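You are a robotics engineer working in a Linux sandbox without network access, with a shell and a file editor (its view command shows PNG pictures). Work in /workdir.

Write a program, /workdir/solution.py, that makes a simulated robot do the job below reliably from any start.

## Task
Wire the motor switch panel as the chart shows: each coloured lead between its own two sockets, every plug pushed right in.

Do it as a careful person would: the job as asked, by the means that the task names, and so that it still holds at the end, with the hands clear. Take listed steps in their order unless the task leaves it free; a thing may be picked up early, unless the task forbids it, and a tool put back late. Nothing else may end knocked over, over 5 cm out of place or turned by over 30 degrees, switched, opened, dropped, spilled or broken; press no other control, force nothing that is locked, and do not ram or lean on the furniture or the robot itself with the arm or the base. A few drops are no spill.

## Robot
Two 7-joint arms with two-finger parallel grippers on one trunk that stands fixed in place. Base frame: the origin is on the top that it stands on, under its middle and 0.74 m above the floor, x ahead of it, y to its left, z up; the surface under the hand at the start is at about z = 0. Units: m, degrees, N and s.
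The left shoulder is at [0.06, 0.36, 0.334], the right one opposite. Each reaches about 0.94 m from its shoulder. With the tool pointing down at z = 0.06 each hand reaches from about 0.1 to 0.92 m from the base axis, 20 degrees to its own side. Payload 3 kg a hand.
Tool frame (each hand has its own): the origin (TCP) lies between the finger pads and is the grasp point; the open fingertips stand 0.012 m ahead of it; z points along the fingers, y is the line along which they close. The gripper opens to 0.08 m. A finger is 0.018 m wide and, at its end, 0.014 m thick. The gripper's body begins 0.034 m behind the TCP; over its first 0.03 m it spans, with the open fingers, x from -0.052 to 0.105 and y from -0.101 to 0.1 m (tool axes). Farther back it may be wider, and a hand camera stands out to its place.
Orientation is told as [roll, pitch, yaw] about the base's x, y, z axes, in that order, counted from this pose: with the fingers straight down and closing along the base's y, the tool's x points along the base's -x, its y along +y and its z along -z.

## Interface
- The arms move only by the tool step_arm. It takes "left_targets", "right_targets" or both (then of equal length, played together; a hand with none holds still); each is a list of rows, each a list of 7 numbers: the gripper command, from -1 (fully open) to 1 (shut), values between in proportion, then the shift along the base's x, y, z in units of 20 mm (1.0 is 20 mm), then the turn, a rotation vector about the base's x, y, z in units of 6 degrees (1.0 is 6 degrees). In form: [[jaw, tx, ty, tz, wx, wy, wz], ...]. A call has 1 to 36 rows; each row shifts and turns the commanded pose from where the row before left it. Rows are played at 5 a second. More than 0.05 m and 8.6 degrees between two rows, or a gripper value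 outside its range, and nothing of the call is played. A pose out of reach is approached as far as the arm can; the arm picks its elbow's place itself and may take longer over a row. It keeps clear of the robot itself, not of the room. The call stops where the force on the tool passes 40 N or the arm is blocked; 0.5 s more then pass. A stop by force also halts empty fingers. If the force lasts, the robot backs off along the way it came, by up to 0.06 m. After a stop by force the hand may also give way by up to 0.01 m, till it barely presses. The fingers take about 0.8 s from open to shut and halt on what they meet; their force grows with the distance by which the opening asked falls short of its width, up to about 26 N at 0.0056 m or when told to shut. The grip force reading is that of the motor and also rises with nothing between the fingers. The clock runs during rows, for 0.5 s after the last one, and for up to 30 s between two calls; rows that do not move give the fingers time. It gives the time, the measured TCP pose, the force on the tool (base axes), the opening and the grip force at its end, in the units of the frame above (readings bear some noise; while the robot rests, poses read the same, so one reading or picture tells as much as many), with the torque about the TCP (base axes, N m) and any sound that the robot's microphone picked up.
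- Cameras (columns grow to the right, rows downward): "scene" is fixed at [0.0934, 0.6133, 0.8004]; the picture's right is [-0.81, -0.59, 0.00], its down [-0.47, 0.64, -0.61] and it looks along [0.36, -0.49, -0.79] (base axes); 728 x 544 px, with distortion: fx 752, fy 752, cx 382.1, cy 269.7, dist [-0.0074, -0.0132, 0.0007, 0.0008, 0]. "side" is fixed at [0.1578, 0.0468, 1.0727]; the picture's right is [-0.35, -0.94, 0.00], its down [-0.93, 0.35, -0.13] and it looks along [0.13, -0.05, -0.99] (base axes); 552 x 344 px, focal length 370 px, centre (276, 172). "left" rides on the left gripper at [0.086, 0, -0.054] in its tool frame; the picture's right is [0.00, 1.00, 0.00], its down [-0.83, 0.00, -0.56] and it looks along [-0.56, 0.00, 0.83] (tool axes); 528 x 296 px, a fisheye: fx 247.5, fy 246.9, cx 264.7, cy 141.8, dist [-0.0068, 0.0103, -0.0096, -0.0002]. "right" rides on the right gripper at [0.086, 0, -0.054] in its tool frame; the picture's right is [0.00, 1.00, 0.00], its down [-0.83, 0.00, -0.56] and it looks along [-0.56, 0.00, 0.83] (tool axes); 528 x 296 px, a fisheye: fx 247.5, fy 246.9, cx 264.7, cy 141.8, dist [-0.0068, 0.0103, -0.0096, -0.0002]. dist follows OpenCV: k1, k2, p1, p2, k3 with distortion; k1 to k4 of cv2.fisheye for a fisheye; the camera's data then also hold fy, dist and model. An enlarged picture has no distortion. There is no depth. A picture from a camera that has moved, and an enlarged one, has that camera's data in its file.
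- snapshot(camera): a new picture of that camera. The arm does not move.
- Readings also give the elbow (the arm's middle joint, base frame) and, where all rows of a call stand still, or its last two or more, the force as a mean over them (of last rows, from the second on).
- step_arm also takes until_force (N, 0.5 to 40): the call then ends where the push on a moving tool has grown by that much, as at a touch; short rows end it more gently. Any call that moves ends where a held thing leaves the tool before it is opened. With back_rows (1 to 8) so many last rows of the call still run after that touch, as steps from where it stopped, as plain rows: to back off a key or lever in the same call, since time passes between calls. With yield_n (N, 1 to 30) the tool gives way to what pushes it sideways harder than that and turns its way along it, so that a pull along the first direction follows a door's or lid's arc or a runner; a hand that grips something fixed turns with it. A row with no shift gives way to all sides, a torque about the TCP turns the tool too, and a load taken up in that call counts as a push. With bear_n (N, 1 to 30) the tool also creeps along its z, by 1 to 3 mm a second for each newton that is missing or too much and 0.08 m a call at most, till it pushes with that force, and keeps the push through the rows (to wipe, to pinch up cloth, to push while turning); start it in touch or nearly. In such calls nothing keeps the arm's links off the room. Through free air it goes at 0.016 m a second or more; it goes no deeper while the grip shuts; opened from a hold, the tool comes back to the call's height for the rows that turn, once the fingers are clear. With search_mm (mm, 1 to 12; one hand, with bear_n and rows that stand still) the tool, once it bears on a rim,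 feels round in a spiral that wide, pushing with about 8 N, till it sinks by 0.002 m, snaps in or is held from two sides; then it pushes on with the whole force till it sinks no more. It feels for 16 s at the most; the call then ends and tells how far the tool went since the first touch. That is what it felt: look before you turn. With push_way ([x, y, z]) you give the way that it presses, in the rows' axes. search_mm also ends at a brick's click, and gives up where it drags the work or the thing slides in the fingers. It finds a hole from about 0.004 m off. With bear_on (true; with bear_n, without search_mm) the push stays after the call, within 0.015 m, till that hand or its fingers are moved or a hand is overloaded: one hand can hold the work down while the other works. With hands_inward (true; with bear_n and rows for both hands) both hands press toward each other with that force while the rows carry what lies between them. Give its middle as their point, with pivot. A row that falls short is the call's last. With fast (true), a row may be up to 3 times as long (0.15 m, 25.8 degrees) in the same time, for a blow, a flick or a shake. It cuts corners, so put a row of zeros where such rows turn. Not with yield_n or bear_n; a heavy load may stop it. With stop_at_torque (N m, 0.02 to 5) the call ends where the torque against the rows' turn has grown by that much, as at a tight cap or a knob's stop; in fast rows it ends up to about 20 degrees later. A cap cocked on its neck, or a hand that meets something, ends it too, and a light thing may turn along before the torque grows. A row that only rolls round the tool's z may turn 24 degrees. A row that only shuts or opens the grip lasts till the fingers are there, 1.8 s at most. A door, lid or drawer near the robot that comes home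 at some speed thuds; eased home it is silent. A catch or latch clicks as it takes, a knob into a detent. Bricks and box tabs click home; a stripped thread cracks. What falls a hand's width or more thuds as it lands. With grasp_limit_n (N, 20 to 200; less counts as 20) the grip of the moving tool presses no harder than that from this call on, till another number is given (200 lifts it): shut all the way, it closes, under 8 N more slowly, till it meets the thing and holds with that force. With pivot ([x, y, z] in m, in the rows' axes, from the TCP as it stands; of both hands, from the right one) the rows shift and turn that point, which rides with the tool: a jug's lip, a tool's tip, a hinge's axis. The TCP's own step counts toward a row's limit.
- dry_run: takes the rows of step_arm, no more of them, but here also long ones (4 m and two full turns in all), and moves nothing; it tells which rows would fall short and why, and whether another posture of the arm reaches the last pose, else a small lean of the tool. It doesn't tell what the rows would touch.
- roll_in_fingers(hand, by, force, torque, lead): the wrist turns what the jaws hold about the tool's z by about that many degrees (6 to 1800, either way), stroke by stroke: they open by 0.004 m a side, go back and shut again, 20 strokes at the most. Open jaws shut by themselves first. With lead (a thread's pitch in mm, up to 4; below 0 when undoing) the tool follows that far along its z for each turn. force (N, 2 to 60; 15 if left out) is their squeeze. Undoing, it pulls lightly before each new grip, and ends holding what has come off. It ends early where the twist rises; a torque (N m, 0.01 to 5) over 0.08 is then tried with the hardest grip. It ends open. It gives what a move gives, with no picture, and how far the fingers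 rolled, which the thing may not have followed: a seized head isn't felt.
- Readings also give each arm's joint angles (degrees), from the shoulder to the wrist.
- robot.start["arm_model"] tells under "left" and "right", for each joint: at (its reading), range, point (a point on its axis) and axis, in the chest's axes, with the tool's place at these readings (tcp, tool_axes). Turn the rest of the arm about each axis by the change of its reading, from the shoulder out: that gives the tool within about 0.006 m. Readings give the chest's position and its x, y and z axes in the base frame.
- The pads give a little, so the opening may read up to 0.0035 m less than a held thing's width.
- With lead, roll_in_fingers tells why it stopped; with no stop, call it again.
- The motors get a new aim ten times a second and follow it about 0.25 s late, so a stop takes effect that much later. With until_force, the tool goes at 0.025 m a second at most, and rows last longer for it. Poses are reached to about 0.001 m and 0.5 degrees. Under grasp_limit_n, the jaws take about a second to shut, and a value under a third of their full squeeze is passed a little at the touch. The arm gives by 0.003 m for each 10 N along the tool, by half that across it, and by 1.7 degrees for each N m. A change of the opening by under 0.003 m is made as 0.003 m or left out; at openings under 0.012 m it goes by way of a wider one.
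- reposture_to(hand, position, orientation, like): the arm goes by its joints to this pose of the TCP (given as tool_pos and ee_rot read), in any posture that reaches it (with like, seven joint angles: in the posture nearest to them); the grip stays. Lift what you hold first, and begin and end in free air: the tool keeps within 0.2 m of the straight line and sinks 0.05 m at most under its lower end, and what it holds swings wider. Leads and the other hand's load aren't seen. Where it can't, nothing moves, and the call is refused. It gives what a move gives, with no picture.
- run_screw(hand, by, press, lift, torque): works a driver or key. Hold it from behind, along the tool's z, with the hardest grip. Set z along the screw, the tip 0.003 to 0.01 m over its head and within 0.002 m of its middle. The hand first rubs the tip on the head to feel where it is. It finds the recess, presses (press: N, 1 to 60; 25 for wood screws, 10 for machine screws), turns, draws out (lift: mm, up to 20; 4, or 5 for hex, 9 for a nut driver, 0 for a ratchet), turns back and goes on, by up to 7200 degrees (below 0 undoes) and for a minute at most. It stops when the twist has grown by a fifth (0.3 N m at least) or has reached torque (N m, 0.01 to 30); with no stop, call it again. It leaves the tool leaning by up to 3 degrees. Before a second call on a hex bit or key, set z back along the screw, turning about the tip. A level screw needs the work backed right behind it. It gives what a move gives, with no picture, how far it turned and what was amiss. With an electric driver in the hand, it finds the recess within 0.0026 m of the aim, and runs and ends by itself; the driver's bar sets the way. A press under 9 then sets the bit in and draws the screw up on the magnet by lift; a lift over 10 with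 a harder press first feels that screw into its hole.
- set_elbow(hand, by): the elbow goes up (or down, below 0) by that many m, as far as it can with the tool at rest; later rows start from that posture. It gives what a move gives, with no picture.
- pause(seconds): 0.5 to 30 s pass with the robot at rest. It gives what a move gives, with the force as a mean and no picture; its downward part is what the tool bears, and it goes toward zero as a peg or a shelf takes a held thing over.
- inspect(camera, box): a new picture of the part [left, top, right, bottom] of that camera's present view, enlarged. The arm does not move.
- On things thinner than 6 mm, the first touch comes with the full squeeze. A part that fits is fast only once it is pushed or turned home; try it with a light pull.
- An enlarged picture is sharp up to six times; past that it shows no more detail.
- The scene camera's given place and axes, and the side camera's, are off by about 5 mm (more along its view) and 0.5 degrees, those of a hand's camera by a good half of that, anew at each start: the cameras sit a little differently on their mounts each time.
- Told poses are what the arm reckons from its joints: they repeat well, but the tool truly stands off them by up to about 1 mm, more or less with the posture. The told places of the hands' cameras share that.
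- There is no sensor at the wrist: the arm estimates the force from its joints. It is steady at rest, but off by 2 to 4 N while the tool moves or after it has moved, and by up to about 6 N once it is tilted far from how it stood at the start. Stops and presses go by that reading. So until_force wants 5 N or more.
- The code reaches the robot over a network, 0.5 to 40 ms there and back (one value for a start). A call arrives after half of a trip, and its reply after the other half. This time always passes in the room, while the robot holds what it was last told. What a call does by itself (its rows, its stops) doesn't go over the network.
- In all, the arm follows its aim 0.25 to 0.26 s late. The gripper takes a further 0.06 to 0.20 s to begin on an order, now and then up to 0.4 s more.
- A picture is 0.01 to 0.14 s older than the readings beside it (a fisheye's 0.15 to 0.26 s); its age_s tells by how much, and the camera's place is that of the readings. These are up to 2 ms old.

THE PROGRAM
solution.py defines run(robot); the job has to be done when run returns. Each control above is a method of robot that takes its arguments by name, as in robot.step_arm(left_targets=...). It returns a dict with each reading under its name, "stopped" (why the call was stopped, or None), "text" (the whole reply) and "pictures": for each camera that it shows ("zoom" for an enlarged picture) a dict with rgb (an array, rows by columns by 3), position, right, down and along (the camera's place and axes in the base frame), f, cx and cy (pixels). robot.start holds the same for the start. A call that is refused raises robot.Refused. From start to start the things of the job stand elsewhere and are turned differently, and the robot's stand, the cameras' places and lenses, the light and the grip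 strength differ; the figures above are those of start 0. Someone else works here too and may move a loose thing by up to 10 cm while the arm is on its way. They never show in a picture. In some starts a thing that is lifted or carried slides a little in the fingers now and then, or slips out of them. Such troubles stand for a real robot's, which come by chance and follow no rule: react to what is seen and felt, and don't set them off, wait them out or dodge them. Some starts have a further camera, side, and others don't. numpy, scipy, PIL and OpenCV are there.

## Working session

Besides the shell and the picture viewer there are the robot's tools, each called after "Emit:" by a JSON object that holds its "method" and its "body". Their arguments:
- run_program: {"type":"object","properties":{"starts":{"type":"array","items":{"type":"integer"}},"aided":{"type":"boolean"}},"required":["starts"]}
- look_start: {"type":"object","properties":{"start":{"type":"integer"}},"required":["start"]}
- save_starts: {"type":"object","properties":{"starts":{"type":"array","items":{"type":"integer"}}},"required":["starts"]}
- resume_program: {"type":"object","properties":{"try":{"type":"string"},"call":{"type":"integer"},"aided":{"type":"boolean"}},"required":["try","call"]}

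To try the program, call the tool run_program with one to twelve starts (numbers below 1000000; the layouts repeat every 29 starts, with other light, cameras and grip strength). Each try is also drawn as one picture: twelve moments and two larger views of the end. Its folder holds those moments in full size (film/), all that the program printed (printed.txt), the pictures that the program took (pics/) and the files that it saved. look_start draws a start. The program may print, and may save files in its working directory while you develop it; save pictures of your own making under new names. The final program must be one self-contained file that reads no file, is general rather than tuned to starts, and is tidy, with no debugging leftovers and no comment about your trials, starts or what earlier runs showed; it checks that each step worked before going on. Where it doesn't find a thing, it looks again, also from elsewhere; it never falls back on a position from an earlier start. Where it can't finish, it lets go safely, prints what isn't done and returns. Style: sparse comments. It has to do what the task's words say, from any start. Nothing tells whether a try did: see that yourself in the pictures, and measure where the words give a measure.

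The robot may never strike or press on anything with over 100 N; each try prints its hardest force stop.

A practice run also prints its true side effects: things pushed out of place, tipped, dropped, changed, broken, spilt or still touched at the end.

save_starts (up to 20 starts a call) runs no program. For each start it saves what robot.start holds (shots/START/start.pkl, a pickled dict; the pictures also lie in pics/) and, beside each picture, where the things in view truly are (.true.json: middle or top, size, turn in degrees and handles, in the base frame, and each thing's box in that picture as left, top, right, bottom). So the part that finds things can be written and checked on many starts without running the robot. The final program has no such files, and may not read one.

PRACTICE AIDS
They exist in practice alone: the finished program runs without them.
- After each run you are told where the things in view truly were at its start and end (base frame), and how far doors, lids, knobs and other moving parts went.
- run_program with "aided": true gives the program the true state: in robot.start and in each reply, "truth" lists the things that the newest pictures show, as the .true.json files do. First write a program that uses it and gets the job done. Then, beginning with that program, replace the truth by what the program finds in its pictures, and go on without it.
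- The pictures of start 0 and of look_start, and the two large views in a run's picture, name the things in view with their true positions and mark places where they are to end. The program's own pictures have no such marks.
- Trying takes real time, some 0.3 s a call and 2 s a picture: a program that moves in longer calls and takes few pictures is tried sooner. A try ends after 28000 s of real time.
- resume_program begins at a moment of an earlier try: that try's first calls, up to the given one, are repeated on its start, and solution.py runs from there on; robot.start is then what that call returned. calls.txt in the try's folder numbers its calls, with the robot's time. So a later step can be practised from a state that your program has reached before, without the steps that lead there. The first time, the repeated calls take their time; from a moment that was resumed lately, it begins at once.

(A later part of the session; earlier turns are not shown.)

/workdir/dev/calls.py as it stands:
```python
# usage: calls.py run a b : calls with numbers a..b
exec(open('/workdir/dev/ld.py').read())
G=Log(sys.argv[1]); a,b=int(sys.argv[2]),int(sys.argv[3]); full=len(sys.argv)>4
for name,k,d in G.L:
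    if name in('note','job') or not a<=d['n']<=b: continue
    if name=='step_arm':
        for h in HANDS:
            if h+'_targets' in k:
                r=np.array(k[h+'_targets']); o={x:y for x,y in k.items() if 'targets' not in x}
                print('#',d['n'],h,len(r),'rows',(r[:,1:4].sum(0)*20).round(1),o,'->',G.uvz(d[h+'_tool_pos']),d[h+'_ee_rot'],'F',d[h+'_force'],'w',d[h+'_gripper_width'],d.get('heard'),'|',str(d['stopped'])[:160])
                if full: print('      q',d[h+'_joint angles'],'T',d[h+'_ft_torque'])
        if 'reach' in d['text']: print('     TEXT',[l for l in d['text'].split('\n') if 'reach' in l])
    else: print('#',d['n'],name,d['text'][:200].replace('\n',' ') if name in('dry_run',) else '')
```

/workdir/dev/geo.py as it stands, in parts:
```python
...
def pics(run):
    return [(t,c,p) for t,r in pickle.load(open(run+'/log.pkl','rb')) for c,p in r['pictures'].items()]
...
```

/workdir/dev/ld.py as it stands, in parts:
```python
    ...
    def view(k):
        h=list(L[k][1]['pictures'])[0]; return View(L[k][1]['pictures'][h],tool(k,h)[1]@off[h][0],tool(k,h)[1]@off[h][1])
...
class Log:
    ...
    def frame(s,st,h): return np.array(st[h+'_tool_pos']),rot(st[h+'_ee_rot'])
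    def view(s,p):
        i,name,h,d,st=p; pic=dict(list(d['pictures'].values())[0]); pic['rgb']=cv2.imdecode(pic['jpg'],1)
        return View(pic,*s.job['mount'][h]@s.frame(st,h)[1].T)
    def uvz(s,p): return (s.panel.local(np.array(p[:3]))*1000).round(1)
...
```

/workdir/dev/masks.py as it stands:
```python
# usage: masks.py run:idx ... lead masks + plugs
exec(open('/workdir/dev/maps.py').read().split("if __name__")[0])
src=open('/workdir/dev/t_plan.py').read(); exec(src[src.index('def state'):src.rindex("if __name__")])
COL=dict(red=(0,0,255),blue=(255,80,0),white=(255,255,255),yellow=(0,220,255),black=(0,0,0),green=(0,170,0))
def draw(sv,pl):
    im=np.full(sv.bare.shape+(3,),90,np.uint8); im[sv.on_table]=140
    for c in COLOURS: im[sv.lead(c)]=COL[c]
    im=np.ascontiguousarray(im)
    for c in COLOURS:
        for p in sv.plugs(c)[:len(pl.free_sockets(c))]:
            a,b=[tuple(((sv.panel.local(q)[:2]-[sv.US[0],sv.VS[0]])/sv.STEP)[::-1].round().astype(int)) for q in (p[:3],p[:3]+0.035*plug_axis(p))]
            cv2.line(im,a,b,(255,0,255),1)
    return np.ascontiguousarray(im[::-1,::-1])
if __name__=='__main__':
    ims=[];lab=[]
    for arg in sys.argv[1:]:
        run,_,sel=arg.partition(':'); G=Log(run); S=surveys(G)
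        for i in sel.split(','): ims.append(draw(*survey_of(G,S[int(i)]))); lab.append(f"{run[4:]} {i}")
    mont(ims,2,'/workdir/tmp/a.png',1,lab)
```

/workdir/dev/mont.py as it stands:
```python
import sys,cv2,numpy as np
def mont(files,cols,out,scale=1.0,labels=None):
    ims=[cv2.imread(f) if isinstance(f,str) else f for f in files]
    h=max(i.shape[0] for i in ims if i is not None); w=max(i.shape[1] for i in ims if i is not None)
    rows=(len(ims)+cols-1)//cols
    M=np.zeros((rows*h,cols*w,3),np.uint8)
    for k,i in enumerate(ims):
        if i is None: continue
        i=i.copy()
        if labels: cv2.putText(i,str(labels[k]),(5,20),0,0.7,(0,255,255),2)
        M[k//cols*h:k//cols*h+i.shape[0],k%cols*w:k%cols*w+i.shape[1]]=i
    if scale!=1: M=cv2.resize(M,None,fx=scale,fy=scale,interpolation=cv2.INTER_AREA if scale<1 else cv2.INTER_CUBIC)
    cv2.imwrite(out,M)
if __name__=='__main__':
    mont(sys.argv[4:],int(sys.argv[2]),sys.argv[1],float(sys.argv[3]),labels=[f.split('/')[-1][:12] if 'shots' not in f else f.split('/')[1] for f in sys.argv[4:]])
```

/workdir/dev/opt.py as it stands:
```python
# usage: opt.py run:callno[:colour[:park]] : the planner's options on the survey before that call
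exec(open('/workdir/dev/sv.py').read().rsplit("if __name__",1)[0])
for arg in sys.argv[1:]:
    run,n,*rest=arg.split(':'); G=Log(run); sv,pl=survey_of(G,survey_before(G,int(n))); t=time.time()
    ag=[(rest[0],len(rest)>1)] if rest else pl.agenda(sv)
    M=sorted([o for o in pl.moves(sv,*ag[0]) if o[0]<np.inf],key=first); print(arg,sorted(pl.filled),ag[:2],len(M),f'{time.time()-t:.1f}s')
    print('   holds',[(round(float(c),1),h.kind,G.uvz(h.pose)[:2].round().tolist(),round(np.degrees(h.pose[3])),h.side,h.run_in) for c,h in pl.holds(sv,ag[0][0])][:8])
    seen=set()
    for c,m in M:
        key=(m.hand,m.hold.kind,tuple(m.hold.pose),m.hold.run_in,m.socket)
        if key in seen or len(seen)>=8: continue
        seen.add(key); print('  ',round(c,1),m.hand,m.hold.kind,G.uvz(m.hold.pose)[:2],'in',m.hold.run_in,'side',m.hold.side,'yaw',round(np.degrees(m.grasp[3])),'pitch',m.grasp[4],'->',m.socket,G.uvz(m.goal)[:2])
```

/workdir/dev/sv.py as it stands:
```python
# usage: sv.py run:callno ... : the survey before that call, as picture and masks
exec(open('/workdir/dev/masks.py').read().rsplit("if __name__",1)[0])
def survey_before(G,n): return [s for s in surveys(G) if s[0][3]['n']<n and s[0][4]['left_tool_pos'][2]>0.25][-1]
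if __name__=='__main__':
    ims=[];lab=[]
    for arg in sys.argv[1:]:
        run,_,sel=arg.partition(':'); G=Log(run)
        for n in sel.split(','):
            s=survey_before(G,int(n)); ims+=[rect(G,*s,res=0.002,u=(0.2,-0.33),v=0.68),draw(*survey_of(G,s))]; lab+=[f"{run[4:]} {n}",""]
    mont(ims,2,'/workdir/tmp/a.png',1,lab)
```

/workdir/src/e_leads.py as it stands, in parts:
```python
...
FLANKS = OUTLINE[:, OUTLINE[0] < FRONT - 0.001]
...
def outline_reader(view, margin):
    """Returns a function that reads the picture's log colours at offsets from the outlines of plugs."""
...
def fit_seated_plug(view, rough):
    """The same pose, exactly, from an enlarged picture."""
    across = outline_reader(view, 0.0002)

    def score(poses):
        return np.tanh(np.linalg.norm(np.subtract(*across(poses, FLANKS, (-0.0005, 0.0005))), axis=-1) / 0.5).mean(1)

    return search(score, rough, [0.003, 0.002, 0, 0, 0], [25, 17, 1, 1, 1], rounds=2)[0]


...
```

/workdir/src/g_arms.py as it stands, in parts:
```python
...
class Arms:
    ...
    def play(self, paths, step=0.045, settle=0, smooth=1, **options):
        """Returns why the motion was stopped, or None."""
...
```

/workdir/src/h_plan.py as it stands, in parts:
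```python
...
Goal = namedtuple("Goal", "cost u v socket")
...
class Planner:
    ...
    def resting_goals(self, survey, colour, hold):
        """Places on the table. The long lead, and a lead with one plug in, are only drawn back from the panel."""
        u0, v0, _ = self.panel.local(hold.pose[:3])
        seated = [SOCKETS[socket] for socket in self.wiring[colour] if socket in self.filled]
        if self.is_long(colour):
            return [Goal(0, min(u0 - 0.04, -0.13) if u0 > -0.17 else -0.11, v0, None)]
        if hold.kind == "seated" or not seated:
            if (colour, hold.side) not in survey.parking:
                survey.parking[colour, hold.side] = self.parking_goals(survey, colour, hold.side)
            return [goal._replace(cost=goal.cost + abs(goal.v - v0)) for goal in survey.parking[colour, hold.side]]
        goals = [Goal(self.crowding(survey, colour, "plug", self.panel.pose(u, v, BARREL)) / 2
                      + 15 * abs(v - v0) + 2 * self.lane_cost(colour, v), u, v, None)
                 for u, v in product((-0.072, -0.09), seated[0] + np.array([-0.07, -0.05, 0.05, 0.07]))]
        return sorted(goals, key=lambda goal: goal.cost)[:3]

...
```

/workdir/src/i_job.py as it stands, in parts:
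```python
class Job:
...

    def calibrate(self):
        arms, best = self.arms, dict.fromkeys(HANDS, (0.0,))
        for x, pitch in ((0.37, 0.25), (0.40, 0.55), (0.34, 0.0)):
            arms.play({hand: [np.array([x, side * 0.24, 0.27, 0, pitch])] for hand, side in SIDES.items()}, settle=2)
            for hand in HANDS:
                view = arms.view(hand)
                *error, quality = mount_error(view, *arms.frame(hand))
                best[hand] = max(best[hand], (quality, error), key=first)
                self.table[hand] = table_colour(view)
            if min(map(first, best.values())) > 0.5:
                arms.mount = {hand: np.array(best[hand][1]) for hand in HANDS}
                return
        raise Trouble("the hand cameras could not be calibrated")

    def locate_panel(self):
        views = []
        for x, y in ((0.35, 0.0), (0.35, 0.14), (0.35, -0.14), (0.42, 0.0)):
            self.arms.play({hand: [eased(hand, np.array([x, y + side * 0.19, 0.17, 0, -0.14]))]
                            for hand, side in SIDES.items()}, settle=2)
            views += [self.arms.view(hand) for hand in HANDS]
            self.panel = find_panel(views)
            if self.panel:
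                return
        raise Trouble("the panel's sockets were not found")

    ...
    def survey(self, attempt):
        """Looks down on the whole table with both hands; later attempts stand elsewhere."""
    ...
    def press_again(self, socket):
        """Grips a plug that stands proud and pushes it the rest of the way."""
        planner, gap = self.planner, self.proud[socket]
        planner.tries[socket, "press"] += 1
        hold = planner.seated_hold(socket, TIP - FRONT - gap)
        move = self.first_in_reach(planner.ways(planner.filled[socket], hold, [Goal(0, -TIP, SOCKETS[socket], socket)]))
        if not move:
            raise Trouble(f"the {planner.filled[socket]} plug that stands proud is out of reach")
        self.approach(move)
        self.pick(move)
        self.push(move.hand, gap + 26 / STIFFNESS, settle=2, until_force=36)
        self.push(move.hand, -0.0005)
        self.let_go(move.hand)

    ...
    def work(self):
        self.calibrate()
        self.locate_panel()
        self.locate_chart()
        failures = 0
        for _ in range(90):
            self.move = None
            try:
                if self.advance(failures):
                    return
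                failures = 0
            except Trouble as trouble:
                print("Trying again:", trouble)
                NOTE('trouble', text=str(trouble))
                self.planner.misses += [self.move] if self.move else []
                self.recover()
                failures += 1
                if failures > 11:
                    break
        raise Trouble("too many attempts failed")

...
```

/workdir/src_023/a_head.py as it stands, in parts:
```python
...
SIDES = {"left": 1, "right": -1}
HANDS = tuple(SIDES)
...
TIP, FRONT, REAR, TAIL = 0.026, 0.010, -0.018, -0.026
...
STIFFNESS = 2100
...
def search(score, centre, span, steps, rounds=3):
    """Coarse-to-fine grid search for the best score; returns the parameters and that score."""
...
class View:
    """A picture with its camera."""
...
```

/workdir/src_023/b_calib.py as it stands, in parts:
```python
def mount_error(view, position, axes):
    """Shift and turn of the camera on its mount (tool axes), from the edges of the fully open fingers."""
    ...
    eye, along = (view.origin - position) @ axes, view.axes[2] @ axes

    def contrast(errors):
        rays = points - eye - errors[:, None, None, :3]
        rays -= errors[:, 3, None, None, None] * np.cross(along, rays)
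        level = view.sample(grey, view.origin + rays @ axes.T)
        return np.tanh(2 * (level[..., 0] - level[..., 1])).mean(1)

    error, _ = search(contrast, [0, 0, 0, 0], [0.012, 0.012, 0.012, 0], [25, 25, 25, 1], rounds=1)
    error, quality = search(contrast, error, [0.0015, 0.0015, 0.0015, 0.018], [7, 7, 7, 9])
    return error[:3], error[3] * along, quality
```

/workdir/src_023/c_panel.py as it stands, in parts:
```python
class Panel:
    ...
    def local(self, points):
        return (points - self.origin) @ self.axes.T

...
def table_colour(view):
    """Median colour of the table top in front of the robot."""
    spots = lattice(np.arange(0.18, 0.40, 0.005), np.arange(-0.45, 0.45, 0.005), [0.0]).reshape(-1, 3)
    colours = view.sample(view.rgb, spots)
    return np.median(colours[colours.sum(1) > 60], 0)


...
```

View /workdir/runs/026_start24/film.png

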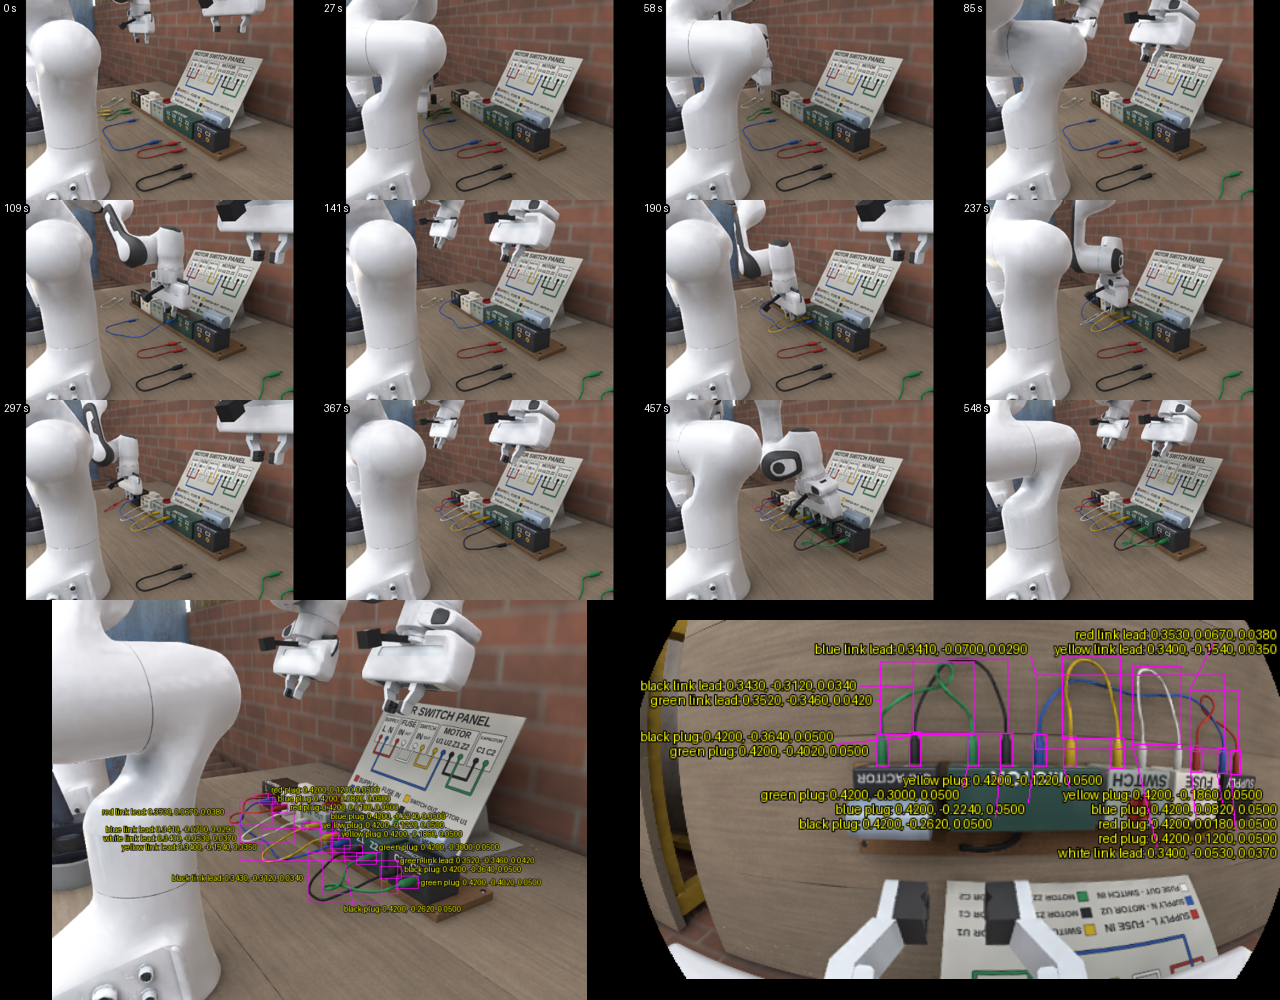

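```bash
cd /workdir && cat > dev/stops.py <<'EOF'
exec(open('/workdir/dev/ld.py').read())
for r in sys.argv[1:]:
    G=Log(r)
    for n,k,d in G.L:
        if n=='step_arm' and d['stopped'] and 'limit' in d['stopped']: print(r,d['n'],d['stopped'][:100])
EOF
python3 dev/stops.py 026_start24; python3 dev/sv.py 026_start16:127,144 026_start2:162 026_start15:49; python3 dev/opt.py 026_start16:127 026_start2:162 026_start15:49; python3 dev/calls.py 026_start16 145 147;  python3 dev/calls.py 026_start15 50 52
```

```text
026_start24 363 stopped in row 5 (right hand): the force on the tool passed its limit at 43 N (the readings are from
026_start16:127 [1, 5, 6, 7] [('white', False), ('black', False)] 107 2.4s
   holds [(0.0, 'plug', [26.0, 347.0], 0, 1, 0.0), (3.0, 'plug', [26.0, 347.0], 0, 1, 0.02), (3.0, 'plug', [26.0, 347.0], 0, 1, -0.012), (0.0, 'plug', [28.0, 393.0], 1, -1, 0.0), (3.0, 'plug', [28.0, 393.0], 1, -1, 0.02), (3.0, 'plug', [28.0, 393.0], 1, -1, -0.012), (9.0, 'cable', [-63.0, 396.0], 0, -1, 0.0), (9.0, 'cable', [-29.0, 346.0], 0, 1, 0.0)]
   17.0 right cable [-69. 348.] in 0.0 side 1 yaw 0 pitch 0.0 -> None [  71. -590.]
   17.5 left plug [ 28.  393.3] in 0.0 side -1 yaw -11 pitch -0.42 -> None [ 57.5 500. ]
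   18.3 left cable [-69. 348.] in 0.0 side 1 yaw 0 pitch 0.2 -> None [ 72.7 440. ]
   18.6 right cable [ -7. 348.] in 0.0 side 1 yaw 0 pitch -0.25 -> None [  68.7 -620. ]
   18.7 right plug [ 28.  393.3] in 0.0 side -1 yaw -11 pitch -0.42 -> None [  57.5 -560. ]
   19.6 right cable [-29. 346.] in 0.0 side 1 yaw -11 pitch -0.13 -> None [  69.9 -620. ]
   20.2 left cable [ -7. 348.] in 0.0 side 1 yaw 0 pitch -0.25 -> None [ 68.7 440. ]
   20.2 right cable [-63. 396.] in 0.0 side -1 yaw 0 pitch 0.0 -> None [  71. -530.]
026_start2:162 [1, 4, 5, 6, 7] [('white', False), ('red', False)] 90 1.8s
   holds [(0.0, 'plug', [-24.0, 114.0], 4, -1, 0.0), (3.0, 'plug', [-24.0, 114.0], 4, -1, 0.02), (3.0, 'plug', [-24.0, 114.0], 4, -1, -0.012), (14.0, 'seated', [-10.0, 57.0], 0, 1, 0.0)]
   13.0 left plug [-24.3 113.6] in 0.0 side -1 yaw -2 pitch -0.3 -> None [-92.9 107. ]
   13.6 right plug [-24.3 113.6] in 0.0 side -1 yaw -2 pitch -0.3 -> None [-92.9 107. ]
   14.1 left seated [-10.  57.] in 0.0 side 1 yaw 0 pitch 0.0 -> 4 [-45.  57.]
   14.5 right seated [-10.  57.] in 0.0 side 1 yaw 0 pitch 0.0 -> 4 [-45.  57.]
   16.0 left plug [-24.3 113.6] in 0.02 side -1 yaw -2 pitch -0.3 -> None [-92.9 107. ]
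   16.6 right plug [-24.3 113.6] in 0.02 side -1 yaw -2 pitch -0.3 -> None [-92.9 107. ]
   17.4 left plug [-24.3 113.6] in -0.012 side -1 yaw -2 pitch -0.42 -> None [-94.5 107. ]
   18.0 right plug [-24.3 113.6] in -0.012 side -1 yaw -2 pitch -0.42 -> None [-94.5 107. ]
026_start15:49 [] [('blue', False), ('yellow', False)] 303 2.4s
   holds [(0.0, 'plug', [-119.0, 82.0], 0, -1, 0.0), (3.0, 'plug', [-119.0, 82.0], 0, -1, 0.02), (3.0, 'plug', [-119.0, 82.0], 0, -1, -0.012), (1.6, 'plug', [-110.0, -129.0], 3, 1, 0.0), (8.1, 'plug', [-110.0, -129.0], 3, 1, 0.02), (3.5, 'plug', [-110.0, -129.0], 3, 1, -0.012), (9.0, 'cable', [-218.0, 80.0], 30, -1, 0.0), (9.0, 'cable', [-157.0, 82.0], 0, -1, 0.0)]
   2.9 left plug [-110.3 -128.7] in 0.0 side 1 yaw 3 pitch 0.0 -> 7 [-45. -83.]
   3.9 right plug [-118.7   82.3] in 0.0 side -1 yaw 0 pitch 0.0 -> 1 [-45. 223.]
   4.7 left plug [-118.7   82.3] in 0.0 side -1 yaw 0 pitch 0.0 -> 1 [-45. 223.]
   4.9 left plug [-110.3 -128.7] in -0.012 side 1 yaw 3 pitch 0.0 -> 7 [-45. -83.]
   5.3 right plug [-110.3 -128.7] in 0.0 side 1 yaw 3 pitch 0.0 -> 7 [-45. -83.]
   5.4 right plug [-118.7   82.3] in 0.0 side -1 yaw 0 pitch 0.0 -> None [-167.7   82.3]
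   6.1 left plug [-118.7   82.3] in 0.0 side -1 yaw 0 pitch 0.0 -> None [-167.7   82.3]
   6.7 left plug [-110.3 -128.7] in 0.0 side 1 yaw 3 pitch 0.0 -> None [-159.3 -128.7]
# 145 right 3 rows [ 35.4   8.1 -43.8] {} -> [ 173.3 -565.7   60.4] [0.2, 0.2, 14.5] F [-0.3, 0.4, 0.4] w 0.0201 None | None
# 146 right 11 rows [  0.9  -0.1 -47.2] {'until_force': 10} -> [ 174.5 -566.4   24.1] [0.3, 0.3, 14.5] F [-0.6, -1.0, 3.5] w 0.0198 None | stopped in row 11 (right hand): the force on the tool changed by as much as was asked; the commanded pose now lies on the row's line, as far along as the tool g
# 147 left 13 rows [ 109.8 -320.6  -35. ] {} -> [ -1.3 358.9 299.2] [-0.1, 24.3, -0.2] F [-0.6, 0.4, -0.5] w 0.0205 None | None
# 147 right 13 rows [-174.1  206.7  275.9] {} -> [  -0.7 -360.4  299.1] [0.0, 23.9, 0.0] F [-0.2, 0.5, -0.1] w 0.0201 None | None
# 50 left 2 rows [ 10.7  -1.2 -43.8] {} -> [-117.4 -130.9   60.7] [0.0, -0.1, 0.9] F [1.0, 1.4, 0.0] w 0.0209 None | None
# 51 left 11 rows [ -1.3   0.1 -47.5] {'until_force': 10} -> [-118.9 -131.9   16.6] [-0.1, -0.1, 0.8] F [0.9, 1.5, 2.1] w 0.0209 None | stopped in row 11 (left hand): the force on the tool changed by as much as was asked; the commanded pose now lies on the row's line, as far along as the tool go
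# 52 left 18 rows [119.1 491.9 283.4] {} -> [ -0.7 360.9 299.2] [-0.2, 24.2, -0.2] F [1.6, 1.9, 1.6] w 0.0209 None | None
# 52 right 18 rows [108.7 238.6 -35. ] {} -> [  -0.9 -359.2  300.1] [0.4, 24.1, 0.4] F [1.9, 1.2, 1.0] w 0.0198 None | None
```

View /workdir/tmp/a.png

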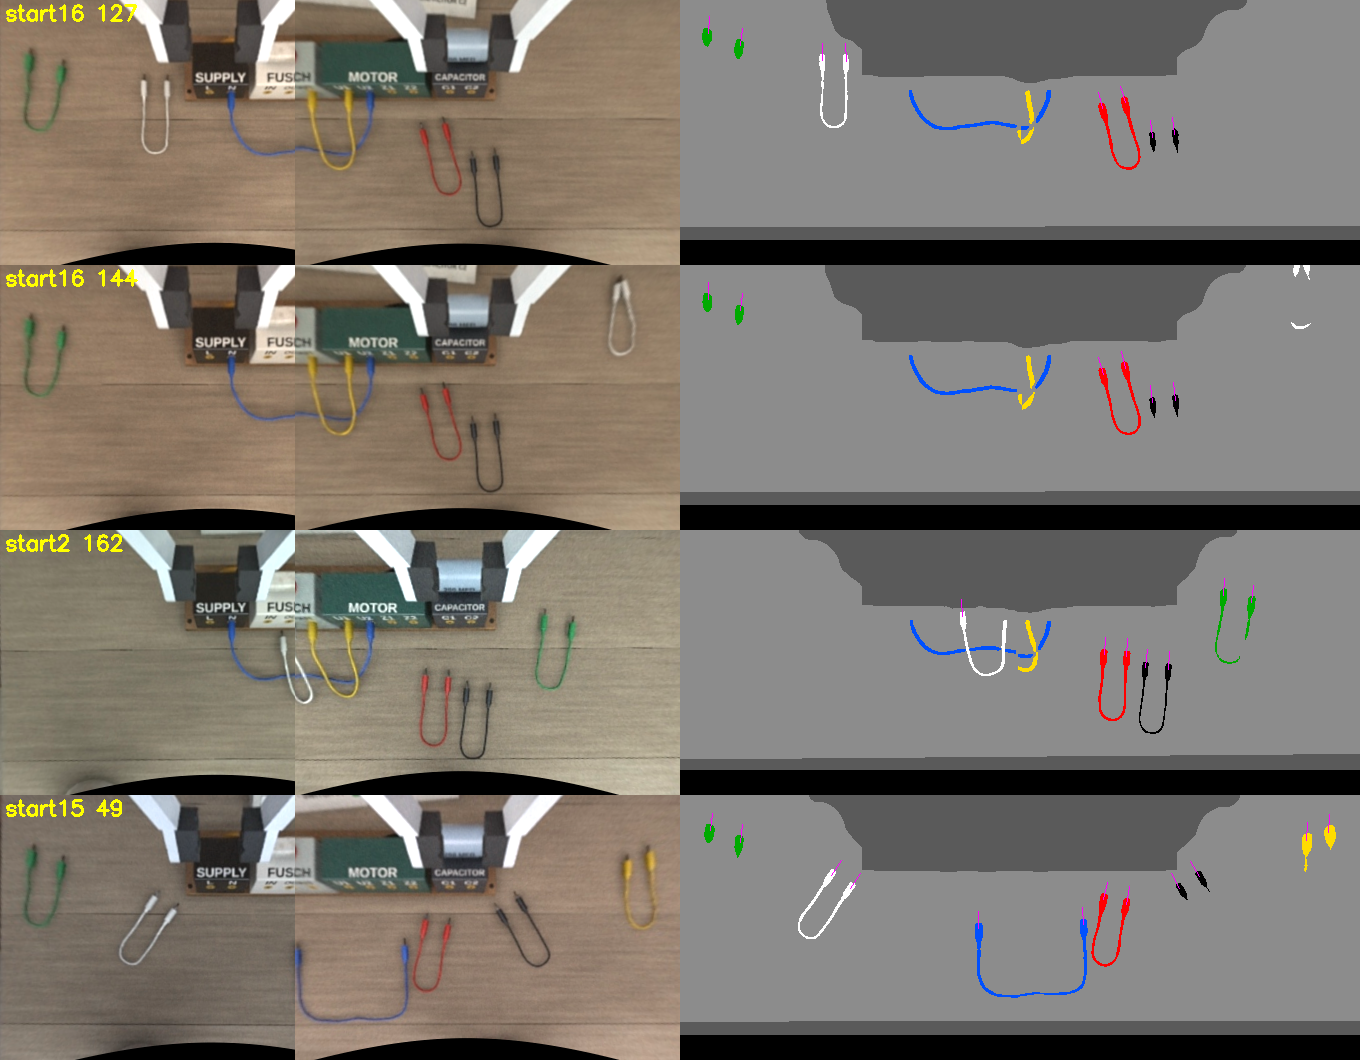

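```bash
cd /workdir && cat > /tmp/s.py <<'EOF'
exec(open('/workdir/dev/ld.py').read())
S={}
for run in sorted(glob.glob('/workdir/runs/02[2-6]_*')):
    run=run.split('/')[-1]
    try: G=Log(run)
    except Exception: continue
    if run=='023_start31': continue
    n=0
    for nm,k,d in G.L:
        if nm not in('note','job'): n=d['n']
        if nm=='note' and k=='seat':
            S.setdefault(d['socket'],[]).append((round(float(d['score']),2),run,n,round((d['depth'] or 0)*1000,1),float(G.uvz(d['rough'])[0]+26)))
for s in range(12):
    sc=[x[0] for x in S[s]]; print(s,len(sc),np.percentile(sc,[0,5,50,100]).round(2),'rough-depth',np.percentile([x[4]-x[3] for x in S[s] if x[3]],[0,5,50,95,100]).round(1),sorted(S[s])[:2])
print([x for s in (3,4) for x in S[s] if x[1]=='026_start15'])
EOF
python3 /tmp/s.py; cat dev/zooms.py
```

```text
0 71 [0.01 0.03 0.78 0.85] rough-depth [-1.8 -1.4 -0.6  3.1  3.2] [(0.01, '022_start27', 288, 0, 19.0), (0.02, '022_start27', 337, 0, 15.0)]
1 71 [0.7  0.71 0.74 0.84] rough-depth [-2.2 -1.8 -1.1  0.   0.9] [(0.7, '026_start24', 287, np.float64(16.4), 16.0), (0.7, '026_start24', 317, np.float64(16.9), 15.0)]
2 71 [0.01 0.42 0.86 0.9 ] rough-depth [-1.7 -1.2 -0.6  0.   1.2] [(0.01, '022_start27', 239, 0, 11.3), (0.02, '022_start26', 241, 0, 13.3)]
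3 71 [0.62 0.63 0.67 0.72] rough-depth [-3.  -2.5 -1.8 -1.1  0.7] [(0.62, '026_start15', 329, np.float64(10.0), 10.7), (0.63, '022_start27', 241, np.float64(15.9), 13.7)]
4 71 [0.68 0.7  0.73 0.79] rough-depth [-3.  -2.5 -1.6 -0.5 -0.3] [(0.68, '022_start27', 292, np.float64(15.8), 14.3), (0.69, '026_start14', 375, np.float64(16.3), 15.0)]
5 71 [0.75 0.77 0.79 0.82] rough-depth [-1.3 -0.9 -0.3  0.4  0.5] [(0.75, '026_start24', 399, np.float64(15.4), 15.3), (0.76, '026_start24', 320, np.float64(15.1), 15.0)]
6 71 [0.74 0.76 0.78 0.82] rough-depth [-0.8 -0.3  0.2  0.8  1.2] [(0.74, '026_start20', 400, np.float64(15.3), 15.0), (0.75, '023_start34', 300, np.float64(17.7), 18.3)]
7 71 [0.71 0.72 0.75 0.8 ] rough-depth [-1.7 -1.4 -0.7 -0.1  0.5] [(0.71, '023_start34', 299, np.float64(17.8), 17.3), (0.71, '023_start35', 289, np.float64(15.9), 15.0)]
8 71 [0.82 0.83 0.9  0.94] rough-depth [-1.4 -0.9 -0.5  0.1  0.5] [(0.82, '026_start14', 323, np.float64(17.1), 17.0), (0.82, '026_start14', 355, np.float64(16.8), 16.7)]
9 71 [-0.03 -0.02  0.74  0.82] rough-depth [-1.6 -0.8 -0.2  0.4  0.8] [(-0.03, '022_start26', 288, 0, 2.3000000000000007), (-0.03, '022_start26', 331, 0, 2.0)]
10 71 [0.66 0.68 0.74 0.86] rough-depth [-1.7 -1.5 -0.7 -0.2  0. ] [(0.66, '026_start20', 402, np.float64(18.1), 17.3), (0.67, '026_start14', 324, np.float64(16.8), 15.3)]
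11 71 [0.01 0.01 0.78 0.84] rough-depth [-2.1 -0.9 -0.4  0.1  0.3] [(0.01, '022_start26', 249, 0, 18.0), (0.01, '022_start26', 288, 0, 18.0)]
[(0.64, '026_start15', 298, np.float64(16.6), 14.3), (0.62, '026_start15', 329, np.float64(10.0), 10.7), (0.65, '026_start15', 362, np.float64(16.4), 14.7), (0.63, '026_start15', 386, np.float64(16.5), 14.7), (0.65, '026_start15', 410, np.float64(16.5), 14.0), (0.7, '026_start15', 299, np.float64(16.3), 14.0), (0.72, '026_start15', 330, np.float64(16.3), 14.0), (0.7, '026_start15', 363, np.float64(16.2), 13.7), (0.7, '026_start15', 387, np.float64(16.3), 14.0), (0.72, '026_start15', 411, np.float64(16.3), 13.3)]
# usage: zooms.py run:n ... (n = call number of the inspect, or all)
exec(open('/workdir/dev/ld.py').read())
def fits(run):
    G=Log(run); out=[]
    for i,(name,k,d) in enumerate(G.L):
        if name=='note' and k=='fit':
            p=[p for p in G.pics if p[0]<i and p[1]=='inspect'][-1]; out.append((G,p,d))
    return out
def draw(G,p,plug,ring=None):
    V=G.view(p); im=bgr(V.rgb*1.3); pts,_=plug_outline(V,plug[None])
    for q in V.project(pts[0]): cv2.circle(im,tuple(q.round().astype(int)),2,(255,0,255),-1)
    for q in V.project(plug[:3]+np.array([[TIP],[0.018]])*plug_axis(plug)): cv2.circle(im,tuple(q.round().astype(int)),2,(0,255,255),-1)
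    if ring is not None:
        t=np.linspace(0,6.28,16)[:,None]
        for q in V.project(ring+RING*(np.cos(t)*G.panel.left+np.sin(t)*UP)): cv2.circle(im,tuple(q.round().astype(int)),1,(0,255,0),-1)
    return im
if __name__=='__main__':
    ims=[];lab=[]
    for arg in sys.argv[1:]:
        run,_,sel=arg.partition(':')
        for G,p,d in fits(run):
            if not sel or str(p[3]['n']) in sel.split(','): ims.append(draw(G,p,d['plug'],d['ring'])); lab.append(f"{run[4:]} #{p[3]['n']}")
    mont(ims,3,'/workdir/tmp/a.png',1,lab)
```

```bash
cd /workdir && cat > /tmp/s.py <<'EOF'
exec(open('/workdir/dev/ld.py').read())
def fit2(view, rough):
    across = outline_reader(view, 0.0002)
    def score(poses):
        return np.tanh(np.linalg.norm(np.subtract(*across(poses, FLANKS, (-0.0005, 0.0005))), axis=-1) / 0.5).mean(1)
    return search(score, rough, [0.007, 0.002, 0, 0, 0], [57, 17, 1, 1, 1], rounds=2)[0]
D=[]
for run in sorted(glob.glob('/workdir/runs/026_*')):
    run=run.split('/')[-1]; G=Log(run)
    for i,(nm,k,d) in enumerate(G.L):
        if nm=='note' and k=='seat' and d['depth']:
            p=[p for p in G.pics if p[0]<i][-1]
            dep=G.panel.local(fit2(G.view(p),d['rough'])[:3])[0]+TIP; D.append((dep-d['depth'])*1000)
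            if abs(D[-1])>0.35: print(run,p[3]['n'],d['socket'],round(d['depth']*1000,1),round(dep*1000,1))
print(len(D),np.std(D))
EOF
time python3 /tmp/s.py
```

```text
026_start15 329 3 10.0 16.4
026_start16 354 9 16.9 17.3
026_start24 401 6 16.8 17.3
600 0.26626556594599265
real	0m9.369s
user	0m8.085s
sys	0m1.423s
```

```bash
cd /workdir && python3 - <<'EOF'
def sub(f,a,b):
    s=open(f).read(); assert s.count(a)==1,(f,a,s.count(a)); open(f,'w').write(s.replace(a,b))
sub('src/e_leads.py','[0.003, 0.002, 0, 0, 0], [25, 17, 1, 1, 1]','[0.007, 0.002, 0, 0, 0], [57, 17, 1, 1, 1]')
sub('src/i_job.py','gap + 26 / STIFFNESS, settle=2, until_force=36','gap + 22 / STIFFNESS, settle=2, until_force=28')
EOF
cat > dev/t_fiterr.py <<'EOF'
exec(open('/workdir/dev/ld.py').read())
E=[]
for run in sorted(glob.glob('/workdir/runs/02[2-9]_*')+glob.glob('/workdir/runs/03*')):
    run=run.split('/')[-1]
    try: G=Log(run)
    except Exception: continue
    for i,(nm,k,d) in enumerate(G.L):
        if nm not in('note','job'): last=d
        if nm=='note' and k=='fit':
            T=[t for t in last.get('truth',[]) if t['name']==d['colour']+' plug']
            if T:
                t=min(T,key=lambda t:np.linalg.norm(t['centre']-d['plug'][:3])); e=(d['plug'][:3]-t['centre'])*1000
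                E.append((run,last['n'],d['colour'],e,np.degrees(d['plug'][4]),t['tilt']-90,d['quality']))
print(len(E),'err pct',np.percentile([abs(e[3][0]) for e in E],[50,90,95,99]))
for e in E:
    if abs(e[3][0])>3 or abs(e[4]-e[5])>2.5: print(e[0],e[1],e[2],e[3].round(1),round(e[4],1),e[5],round(e[6],2))
EOF
python3 dev/t_fiterr.py; python3 dev/zooms.py 026_start25:132 023_start31:113 026_start15:265 026_start2:115 026_start24:134,274
```

```text
274 err pct [0.81 2.31 3.08 5.52]
022_start1 231 black [-4.5  0.8  0.5] 0.8 0 0.57
022_start25 127 yellow [ 3.6  0.9 -0.9] -5.4 -5 0.77
022_start25 293 green [6.5 0.3 1.4] 0.8 -8 0.58
022_start26 412 red [ 5.1 -0.5 -2.8] -11.2 -12 0.74
022_start27 447 red [ 5.1  0.5 -2.4] -11.5 -12 0.69
023_start31 113 yellow [ 6.7 -0.  -2.2] -8.7 -9 0.74
023_start31 471 green [-3.3  0.2 -0.1] -1.4 -1 0.77
023_start31 951 yellow [ 2.  -0.1 -4.6] 7.9 16 0.71
023_start31 1193 yellow [ 4.  -0.4 -4. ] 14.6 18 0.64
023_start32 274 green [-3.3  0.4 -0.8] -0.9 0 0.75
026_start15 265 green [ 4.  -0.8 -1. ] -3.5 -4 0.72
026_start17 299 green [-3.6 -0.   0. ] -0.1 1 0.76
026_start20 211 red [-3.8 -0.5 -1.1] -2.0 -1 0.7
026_start20 251 black [-3.4  0.9 -0.3] -0.4 0 0.75
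026_start20 293 green [-2.   0.9  1.1] 3.7 0 0.64
026_start25 132 yellow [ 9.1  0.9 -2.2] -8.0 -9 0.63
```

View /workdir/tmp/a.png

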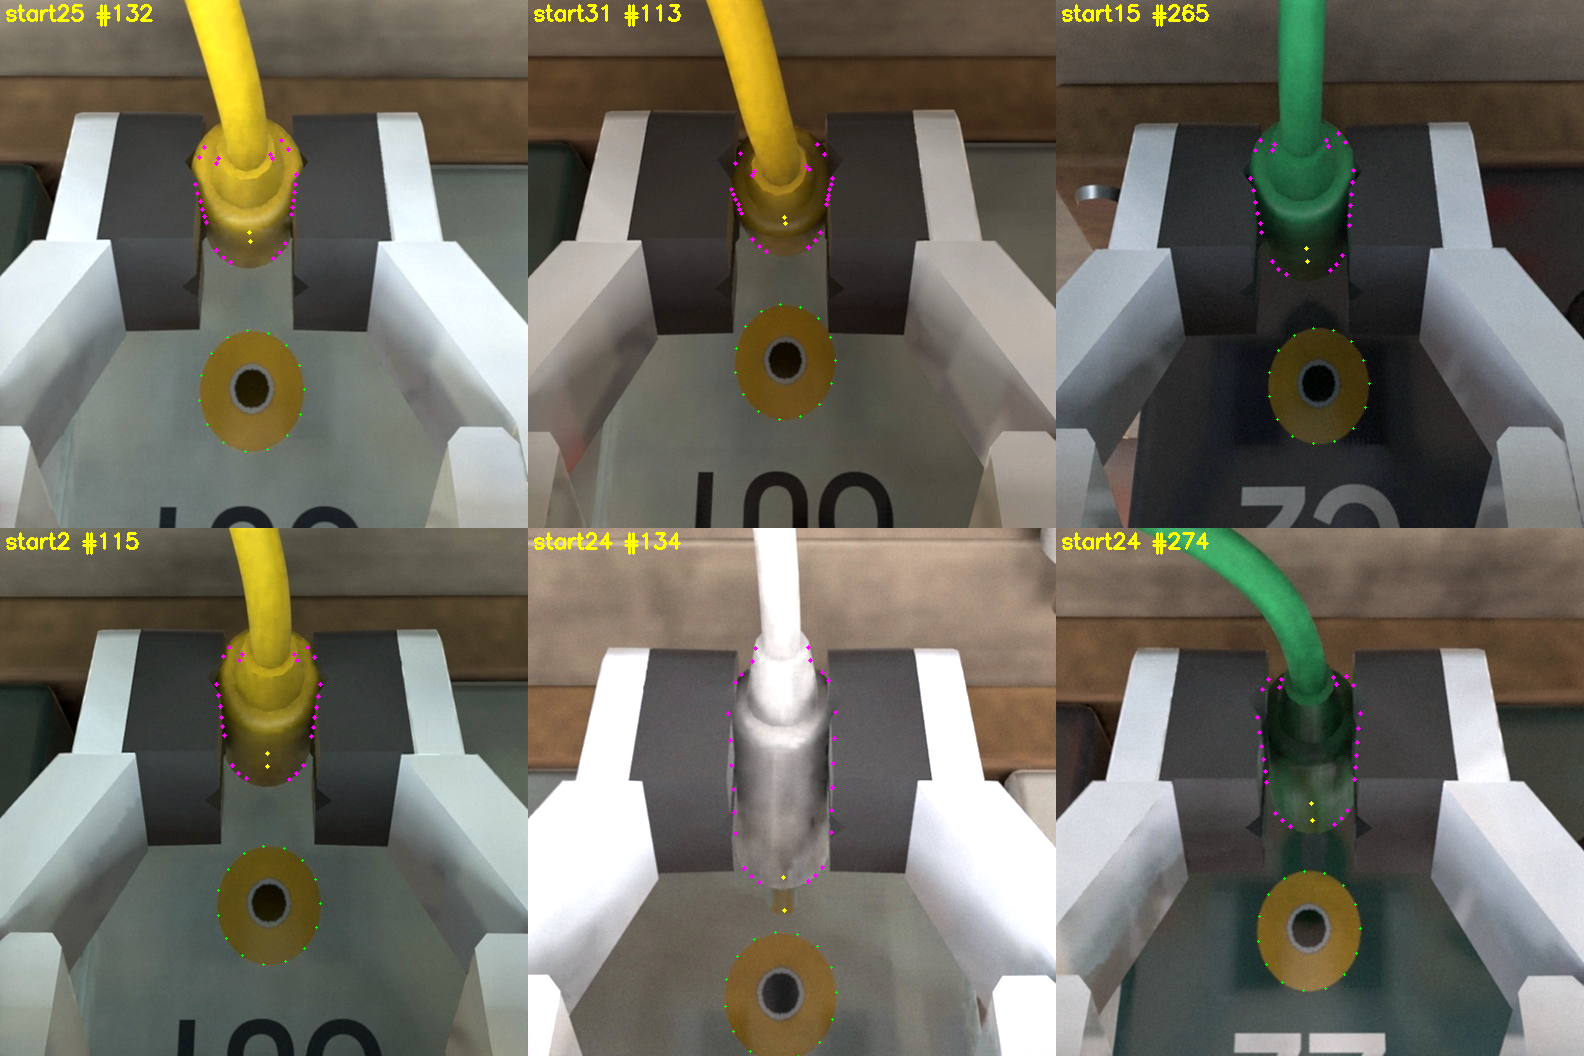

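```bash
cd /workdir && cat > dev/t_moved.py <<'EOF'
exec(open('/workdir/dev/ld.py').read())
for run in sorted(sum([glob.glob('/workdir/runs/'+a) for a in sys.argv[1:]],[])):
    run=run.split('/')[-1]
    try: G=Log(run)
    except Exception: continue
    seen={}; touched=set(); col=None; out=[]; wmin=[]
    for nm,k,d in G.L:
        if nm=='note' and k=='plan': col=d['colour']
        if nm in('note','job'): continue
        if nm=='step_arm':
            if min(d['left_tool_pos'][2],d['right_tool_pos'][2])<0.03: touched.add(col)
            if d['stopped'] and 'held thing' in d['stopped']: out.append(f"#{d['n']} slip-out")
        for t in d.get('truth',[]):
            if 'lead' in t['name']:
                c=t['name'].split()[0]; p=np.array(t['centre'])
                if c in seen and c not in touched and np.linalg.norm(p-seen[c])>0.012: out.append(f"#{d['n']} {c} moved {((p-seen[c])*1000).round()} (working on {col})")
                seen[c]=p
    print(run,out)
EOF
python3 dev/t_moved.py '02[0-9]_*' | grep -v '\[\]'; cat > dev/t_margin.py <<'EOF'
exec(open('/workdir/dev/ld.py').read())
for run in sorted(sum([glob.glob('/workdir/runs/'+a) for a in sys.argv[1:]],[])):
    run=run.split('/')[-1]; G=Log(run); q=[]
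    for p in G.pics[:2]:
        pic=dict(list(p[3]['pictures'].values())[0]); pic['rgb']=cv2.imdecode(pic['jpg'],1); V=View(pic); e=mount_error(V,*G.frame(p[4],p[2])); q.append((round(float(e[2]),2),(e[0]*1000).round(1).tolist(),table_colour(V).round().astype(int).tolist()))
    first_plan=next(i for i,e in enumerate(G.L) if e[0]=='note'); n=len([p for p in G.pics if p[0]<first_plan])
    fits=[d for nm,k,d in G.L if nm=='note' and k=='fit']
    print(run,'pics',n,q,'q',round(min(float(d['quality']) for d in fits),2),'clar',round(min(float(d['clarity']) for d in fits),2),'w',np.median([d['left_gripper_force'] for nm,k,d in G.L if nm=='step_arm' and d['left_gripper_force']>5]))
EOF
python3 dev/t_margin.py '026*' '023*'
```

```text
023_start31 ['#517 slip-out']
023_start36 ['#19 blue moved [  0. -16.  -1.] (working on red)']
023_start29 pics 7 [(0.7, [0.7, -0.2, 2.7], [113, 98, 80]), (0.67, [1.7, 0.4, -3.8], [100, 85, 70])] q 0.57 clar 0.37 w 33.9
023_start31 pics 7 [(0.67, [-0.1, 0.3, 0.3], [110, 94, 78]), (0.67, [-4.1, 0.0, 1.9], [109, 99, 86])] q 0.63 clar 0.34 w 43.0
023_start32 pics 7 [(0.66, [1.9, -2.1, -1.4], [112, 91, 72]), (0.7, [-2.7, -1.0, 5.7], [123, 107, 87])] q 0.67 clar 0.23 w 26.0
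023_start34 pics 7 [(0.71, [4.2, 0.8, -7.8], [113, 101, 87]), (0.67, [2.4, 0.8, 1.1], [119, 105, 88])] q 0.6 clar 0.38 w 22.9
023_start35 pics 7 [(0.71, [1.8, 0.1, -3.1], [85, 71, 54]), (0.67, [-1.9, 1.3, -0.7], [83, 71, 55])] q 0.59 clar 0.37 w 35.9
023_start36 pics 7 [(0.72, [1.7, 0.6, 3.6], [114, 94, 76]), (0.69, [0.9, 0.0, 3.7], [125, 110, 90])] q 0.71 clar 0.2 w 43.0
023_start38 pics 7 [(0.69, [1.1, -1.7, -2.4], [117, 100, 81]), (0.71, [-3.4, 1.4, -0.4], [124, 111, 94])] q 0.64 clar 0.32 w 43.1
023_start39 pics 7 [(0.69, [0.2, -1.2, -3.3], [150, 127, 103]), (0.7, [-0.9, -2.9, 0.9], [127, 104, 83])] q 0.63 clar 0.29 w 35.0
023_start40 pics 7 [(0.69, [1.0, -0.3, 1.1], [98, 82, 67]), (0.7, [-3.6, 2.1, 3.2], [123, 101, 84])] q 0.62 clar 0.36 w 23.0
023_start41 pics 7 [(0.68, [-0.1, 1.8, -1.5], [115, 97, 80]), (0.74, [1.4, 0.6, -1.6], [108, 97, 83])] q 0.7 clar 0.32 w 44.0
026_start13 pics 7 [(0.71, [-1.9, -0.6, -1.2], [123, 99, 78]), (0.65, [5.1, -1.2, -2.2], [135, 109, 87])] q 0.54 clar 0.27 w 35.1
026_start14 pics 7 [(0.71, [0.5, 1.3, -3.8], [132, 112, 93]), (0.65, [1.5, -0.7, -9.2], [122, 102, 80])] q 0.58 clar 0.29 w 38.0
026_start15 pics 7 [(0.71, [6.3, 3.4, -2.6], [95, 88, 79]), (0.67, [0.5, -0.9, -1.5], [108, 92, 80])] q 0.72 clar 0.34 w 36.0
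026_start16 pics 7 [(0.68, [-1.7, -2.6, 6.5], [110, 92, 75]), (0.68, [-1.7, 0.9, 0.1], [110, 94, 77])] q 0.6 clar 0.19 w 22.0
026_start17 pics 7 [(0.71, [-0.4, 0.1, 2.2], [128, 110, 93]), (0.71, [-3.4, -1.3, 0.3], [138, 121, 100])] q 0.51 clar 0.29 w 23.0
026_start18 pics 7 [(0.68, [3.2, -2.5, -3.6], [136, 123, 103]), (0.69, [-0.5, 2.1, -4.7], [111, 98, 79])] q 0.55 clar 0.34 w 27.95
026_start2 pics 7 [(0.68, [1.6, -0.5, -2.5], [114, 109, 94]), (0.7, [-4.9, -2.8, 2.4], [114, 108, 93])] q 0.65 clar 0.34 w 32.0
026_start20 pics 7 [(0.71, [-1.1, 2.1, 4.9], [104, 87, 72]), (0.67, [0.6, 0.6, 0.3], [99, 87, 72])] q 0.59 clar 0.31 w 33.1
026_start24 pics 7 [(0.64, [-2.6, -0.3, 1.7], [107, 95, 83]), (0.66, [1.6, 2.1, 1.4], [128, 111, 97])] q 0.53 clar 0.3 w 44.1
026_start25 pics 7 [(0.67, [1.7, 1.6, -1.2], [128, 118, 104]), (0.68, [2.2, -0.8, -4.7], [116, 105, 93])] q 0.63 clar 0.37 w 40.95
```

```bash
cd /workdir && python3 - <<'EOF'
def sub(f,a,b):
    s=open(f).read(); assert s.count(a)==1,(f,a,s.count(a)); open(f,'w').write(s.replace(a,b))
s=open('src/i_job.py').read()
a=s.index('    def calibrate(self):'); b=s.index('    def locate_panel')
s=s[:a]+'''    def calibrate(self):
        arms, unsure = self.arms, list(HANDS)
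        for x, pitch in ((0.37, 0.25), (0.40, 0.55), (0.34, 0.0)):
            arms.play({hand: [np.array([x, side * 0.24, 0.27, 0, pitch])] for hand, side in SIDES.items()}, settle=2)
            for hand in list(unsure):
                view = arms.view(hand)
                self.table[hand] = table_colour(view)
                *error, quality = mount_error(view, *arms.frame(hand))
                if quality > 0.5:
                    arms.mount[hand] = np.array(error)
                    unsure.remove(hand)
            if not unsure:
                return
        print("Going on without calibration of these hand cameras:", ", ".join(unsure))

'''+s[b:]
open('src/i_job.py','w').write(s)
sub('src/i_job.py','''            except Trouble as trouble:
                print("Trying again:"''','''            except (Trouble, self.arms.robot.Refused) as trouble:
                print("Trying again:"''')
sub('src/i_job.py','''    except Trouble as trouble:
        print("Giving up:"''','''    except (Trouble, robot.Refused) as trouble:
        print("Giving up:"''')
sub('src/b_calib.py','[0.012, 0.012, 0.012, 0], [25, 25, 25, 1]','[0.014, 0.012, 0.017, 0], [29, 25, 35, 1]')
sub('src/h_plan.py','''            return [goal._replace(cost=goal.cost + abs(goal.v - v0)) for goal in survey.parking[colour, hold.side]]
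''','''            return [Goal(cost + abs(v - v0), u - 0.05 * (hold.kind == "cable"), v, None)
                    for cost, u, v, _ in survey.parking[colour, hold.side]]
''')
EOF
python3 dev/t_margin.py '026_start1[345]'; python3 dev/opt.py 026_start16:127 | head -5; bash dev/build.sh
```

```text
026_start13 pics 7 [(0.71, [-1.9, -0.6, -1.2], [123, 99, 78]), (0.65, [5.1, -1.2, -2.2], [135, 109, 87])] q 0.54 clar 0.27 w 35.1
026_start14 pics 7 [(0.71, [0.5, 1.3, -3.8], [132, 112, 93]), (0.65, [1.5, -0.7, -9.2], [122, 102, 80])] q 0.58 clar 0.29 w 38.0
026_start15 pics 7 [(0.71, [6.3, 3.4, -2.6], [95, 88, 79]), (0.67, [0.5, -0.9, -1.5], [108, 92, 80])] q 0.72 clar 0.34 w 36.0
026_start16:127 [1, 5, 6, 7] [('white', False), ('black', False)] 104 2.7s
   holds [(0.0, 'plug', [26.0, 347.0], 0, 1, 0.0), (3.0, 'plug', [26.0, 347.0], 0, 1, 0.02), (3.0, 'plug', [26.0, 347.0], 0, 1, -0.012), (0.0, 'plug', [28.0, 393.0], 1, -1, 0.0), (3.0, 'plug', [28.0, 393.0], 1, -1, 0.02), (3.0, 'plug', [28.0, 393.0], 1, -1, -0.012), (9.0, 'cable', [-63.0, 396.0], 0, -1, 0.0), (9.0, 'cable', [-29.0, 346.0], 0, 1, 0.0)]
   17.0 right cable [-69. 348.] in 0.0 side 1 yaw 0 pitch 0.0 -> None [  21. -620.]
   17.5 left plug [ 28.  393.3] in 0.0 side -1 yaw -11 pitch -0.42 -> None [ 57.5 500. ]
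   18.3 left cable [-69. 348.] in 0.0 side 1 yaw 0 pitch 0.2 -> None [ 22.7 440. ]
1429 solution.py
```

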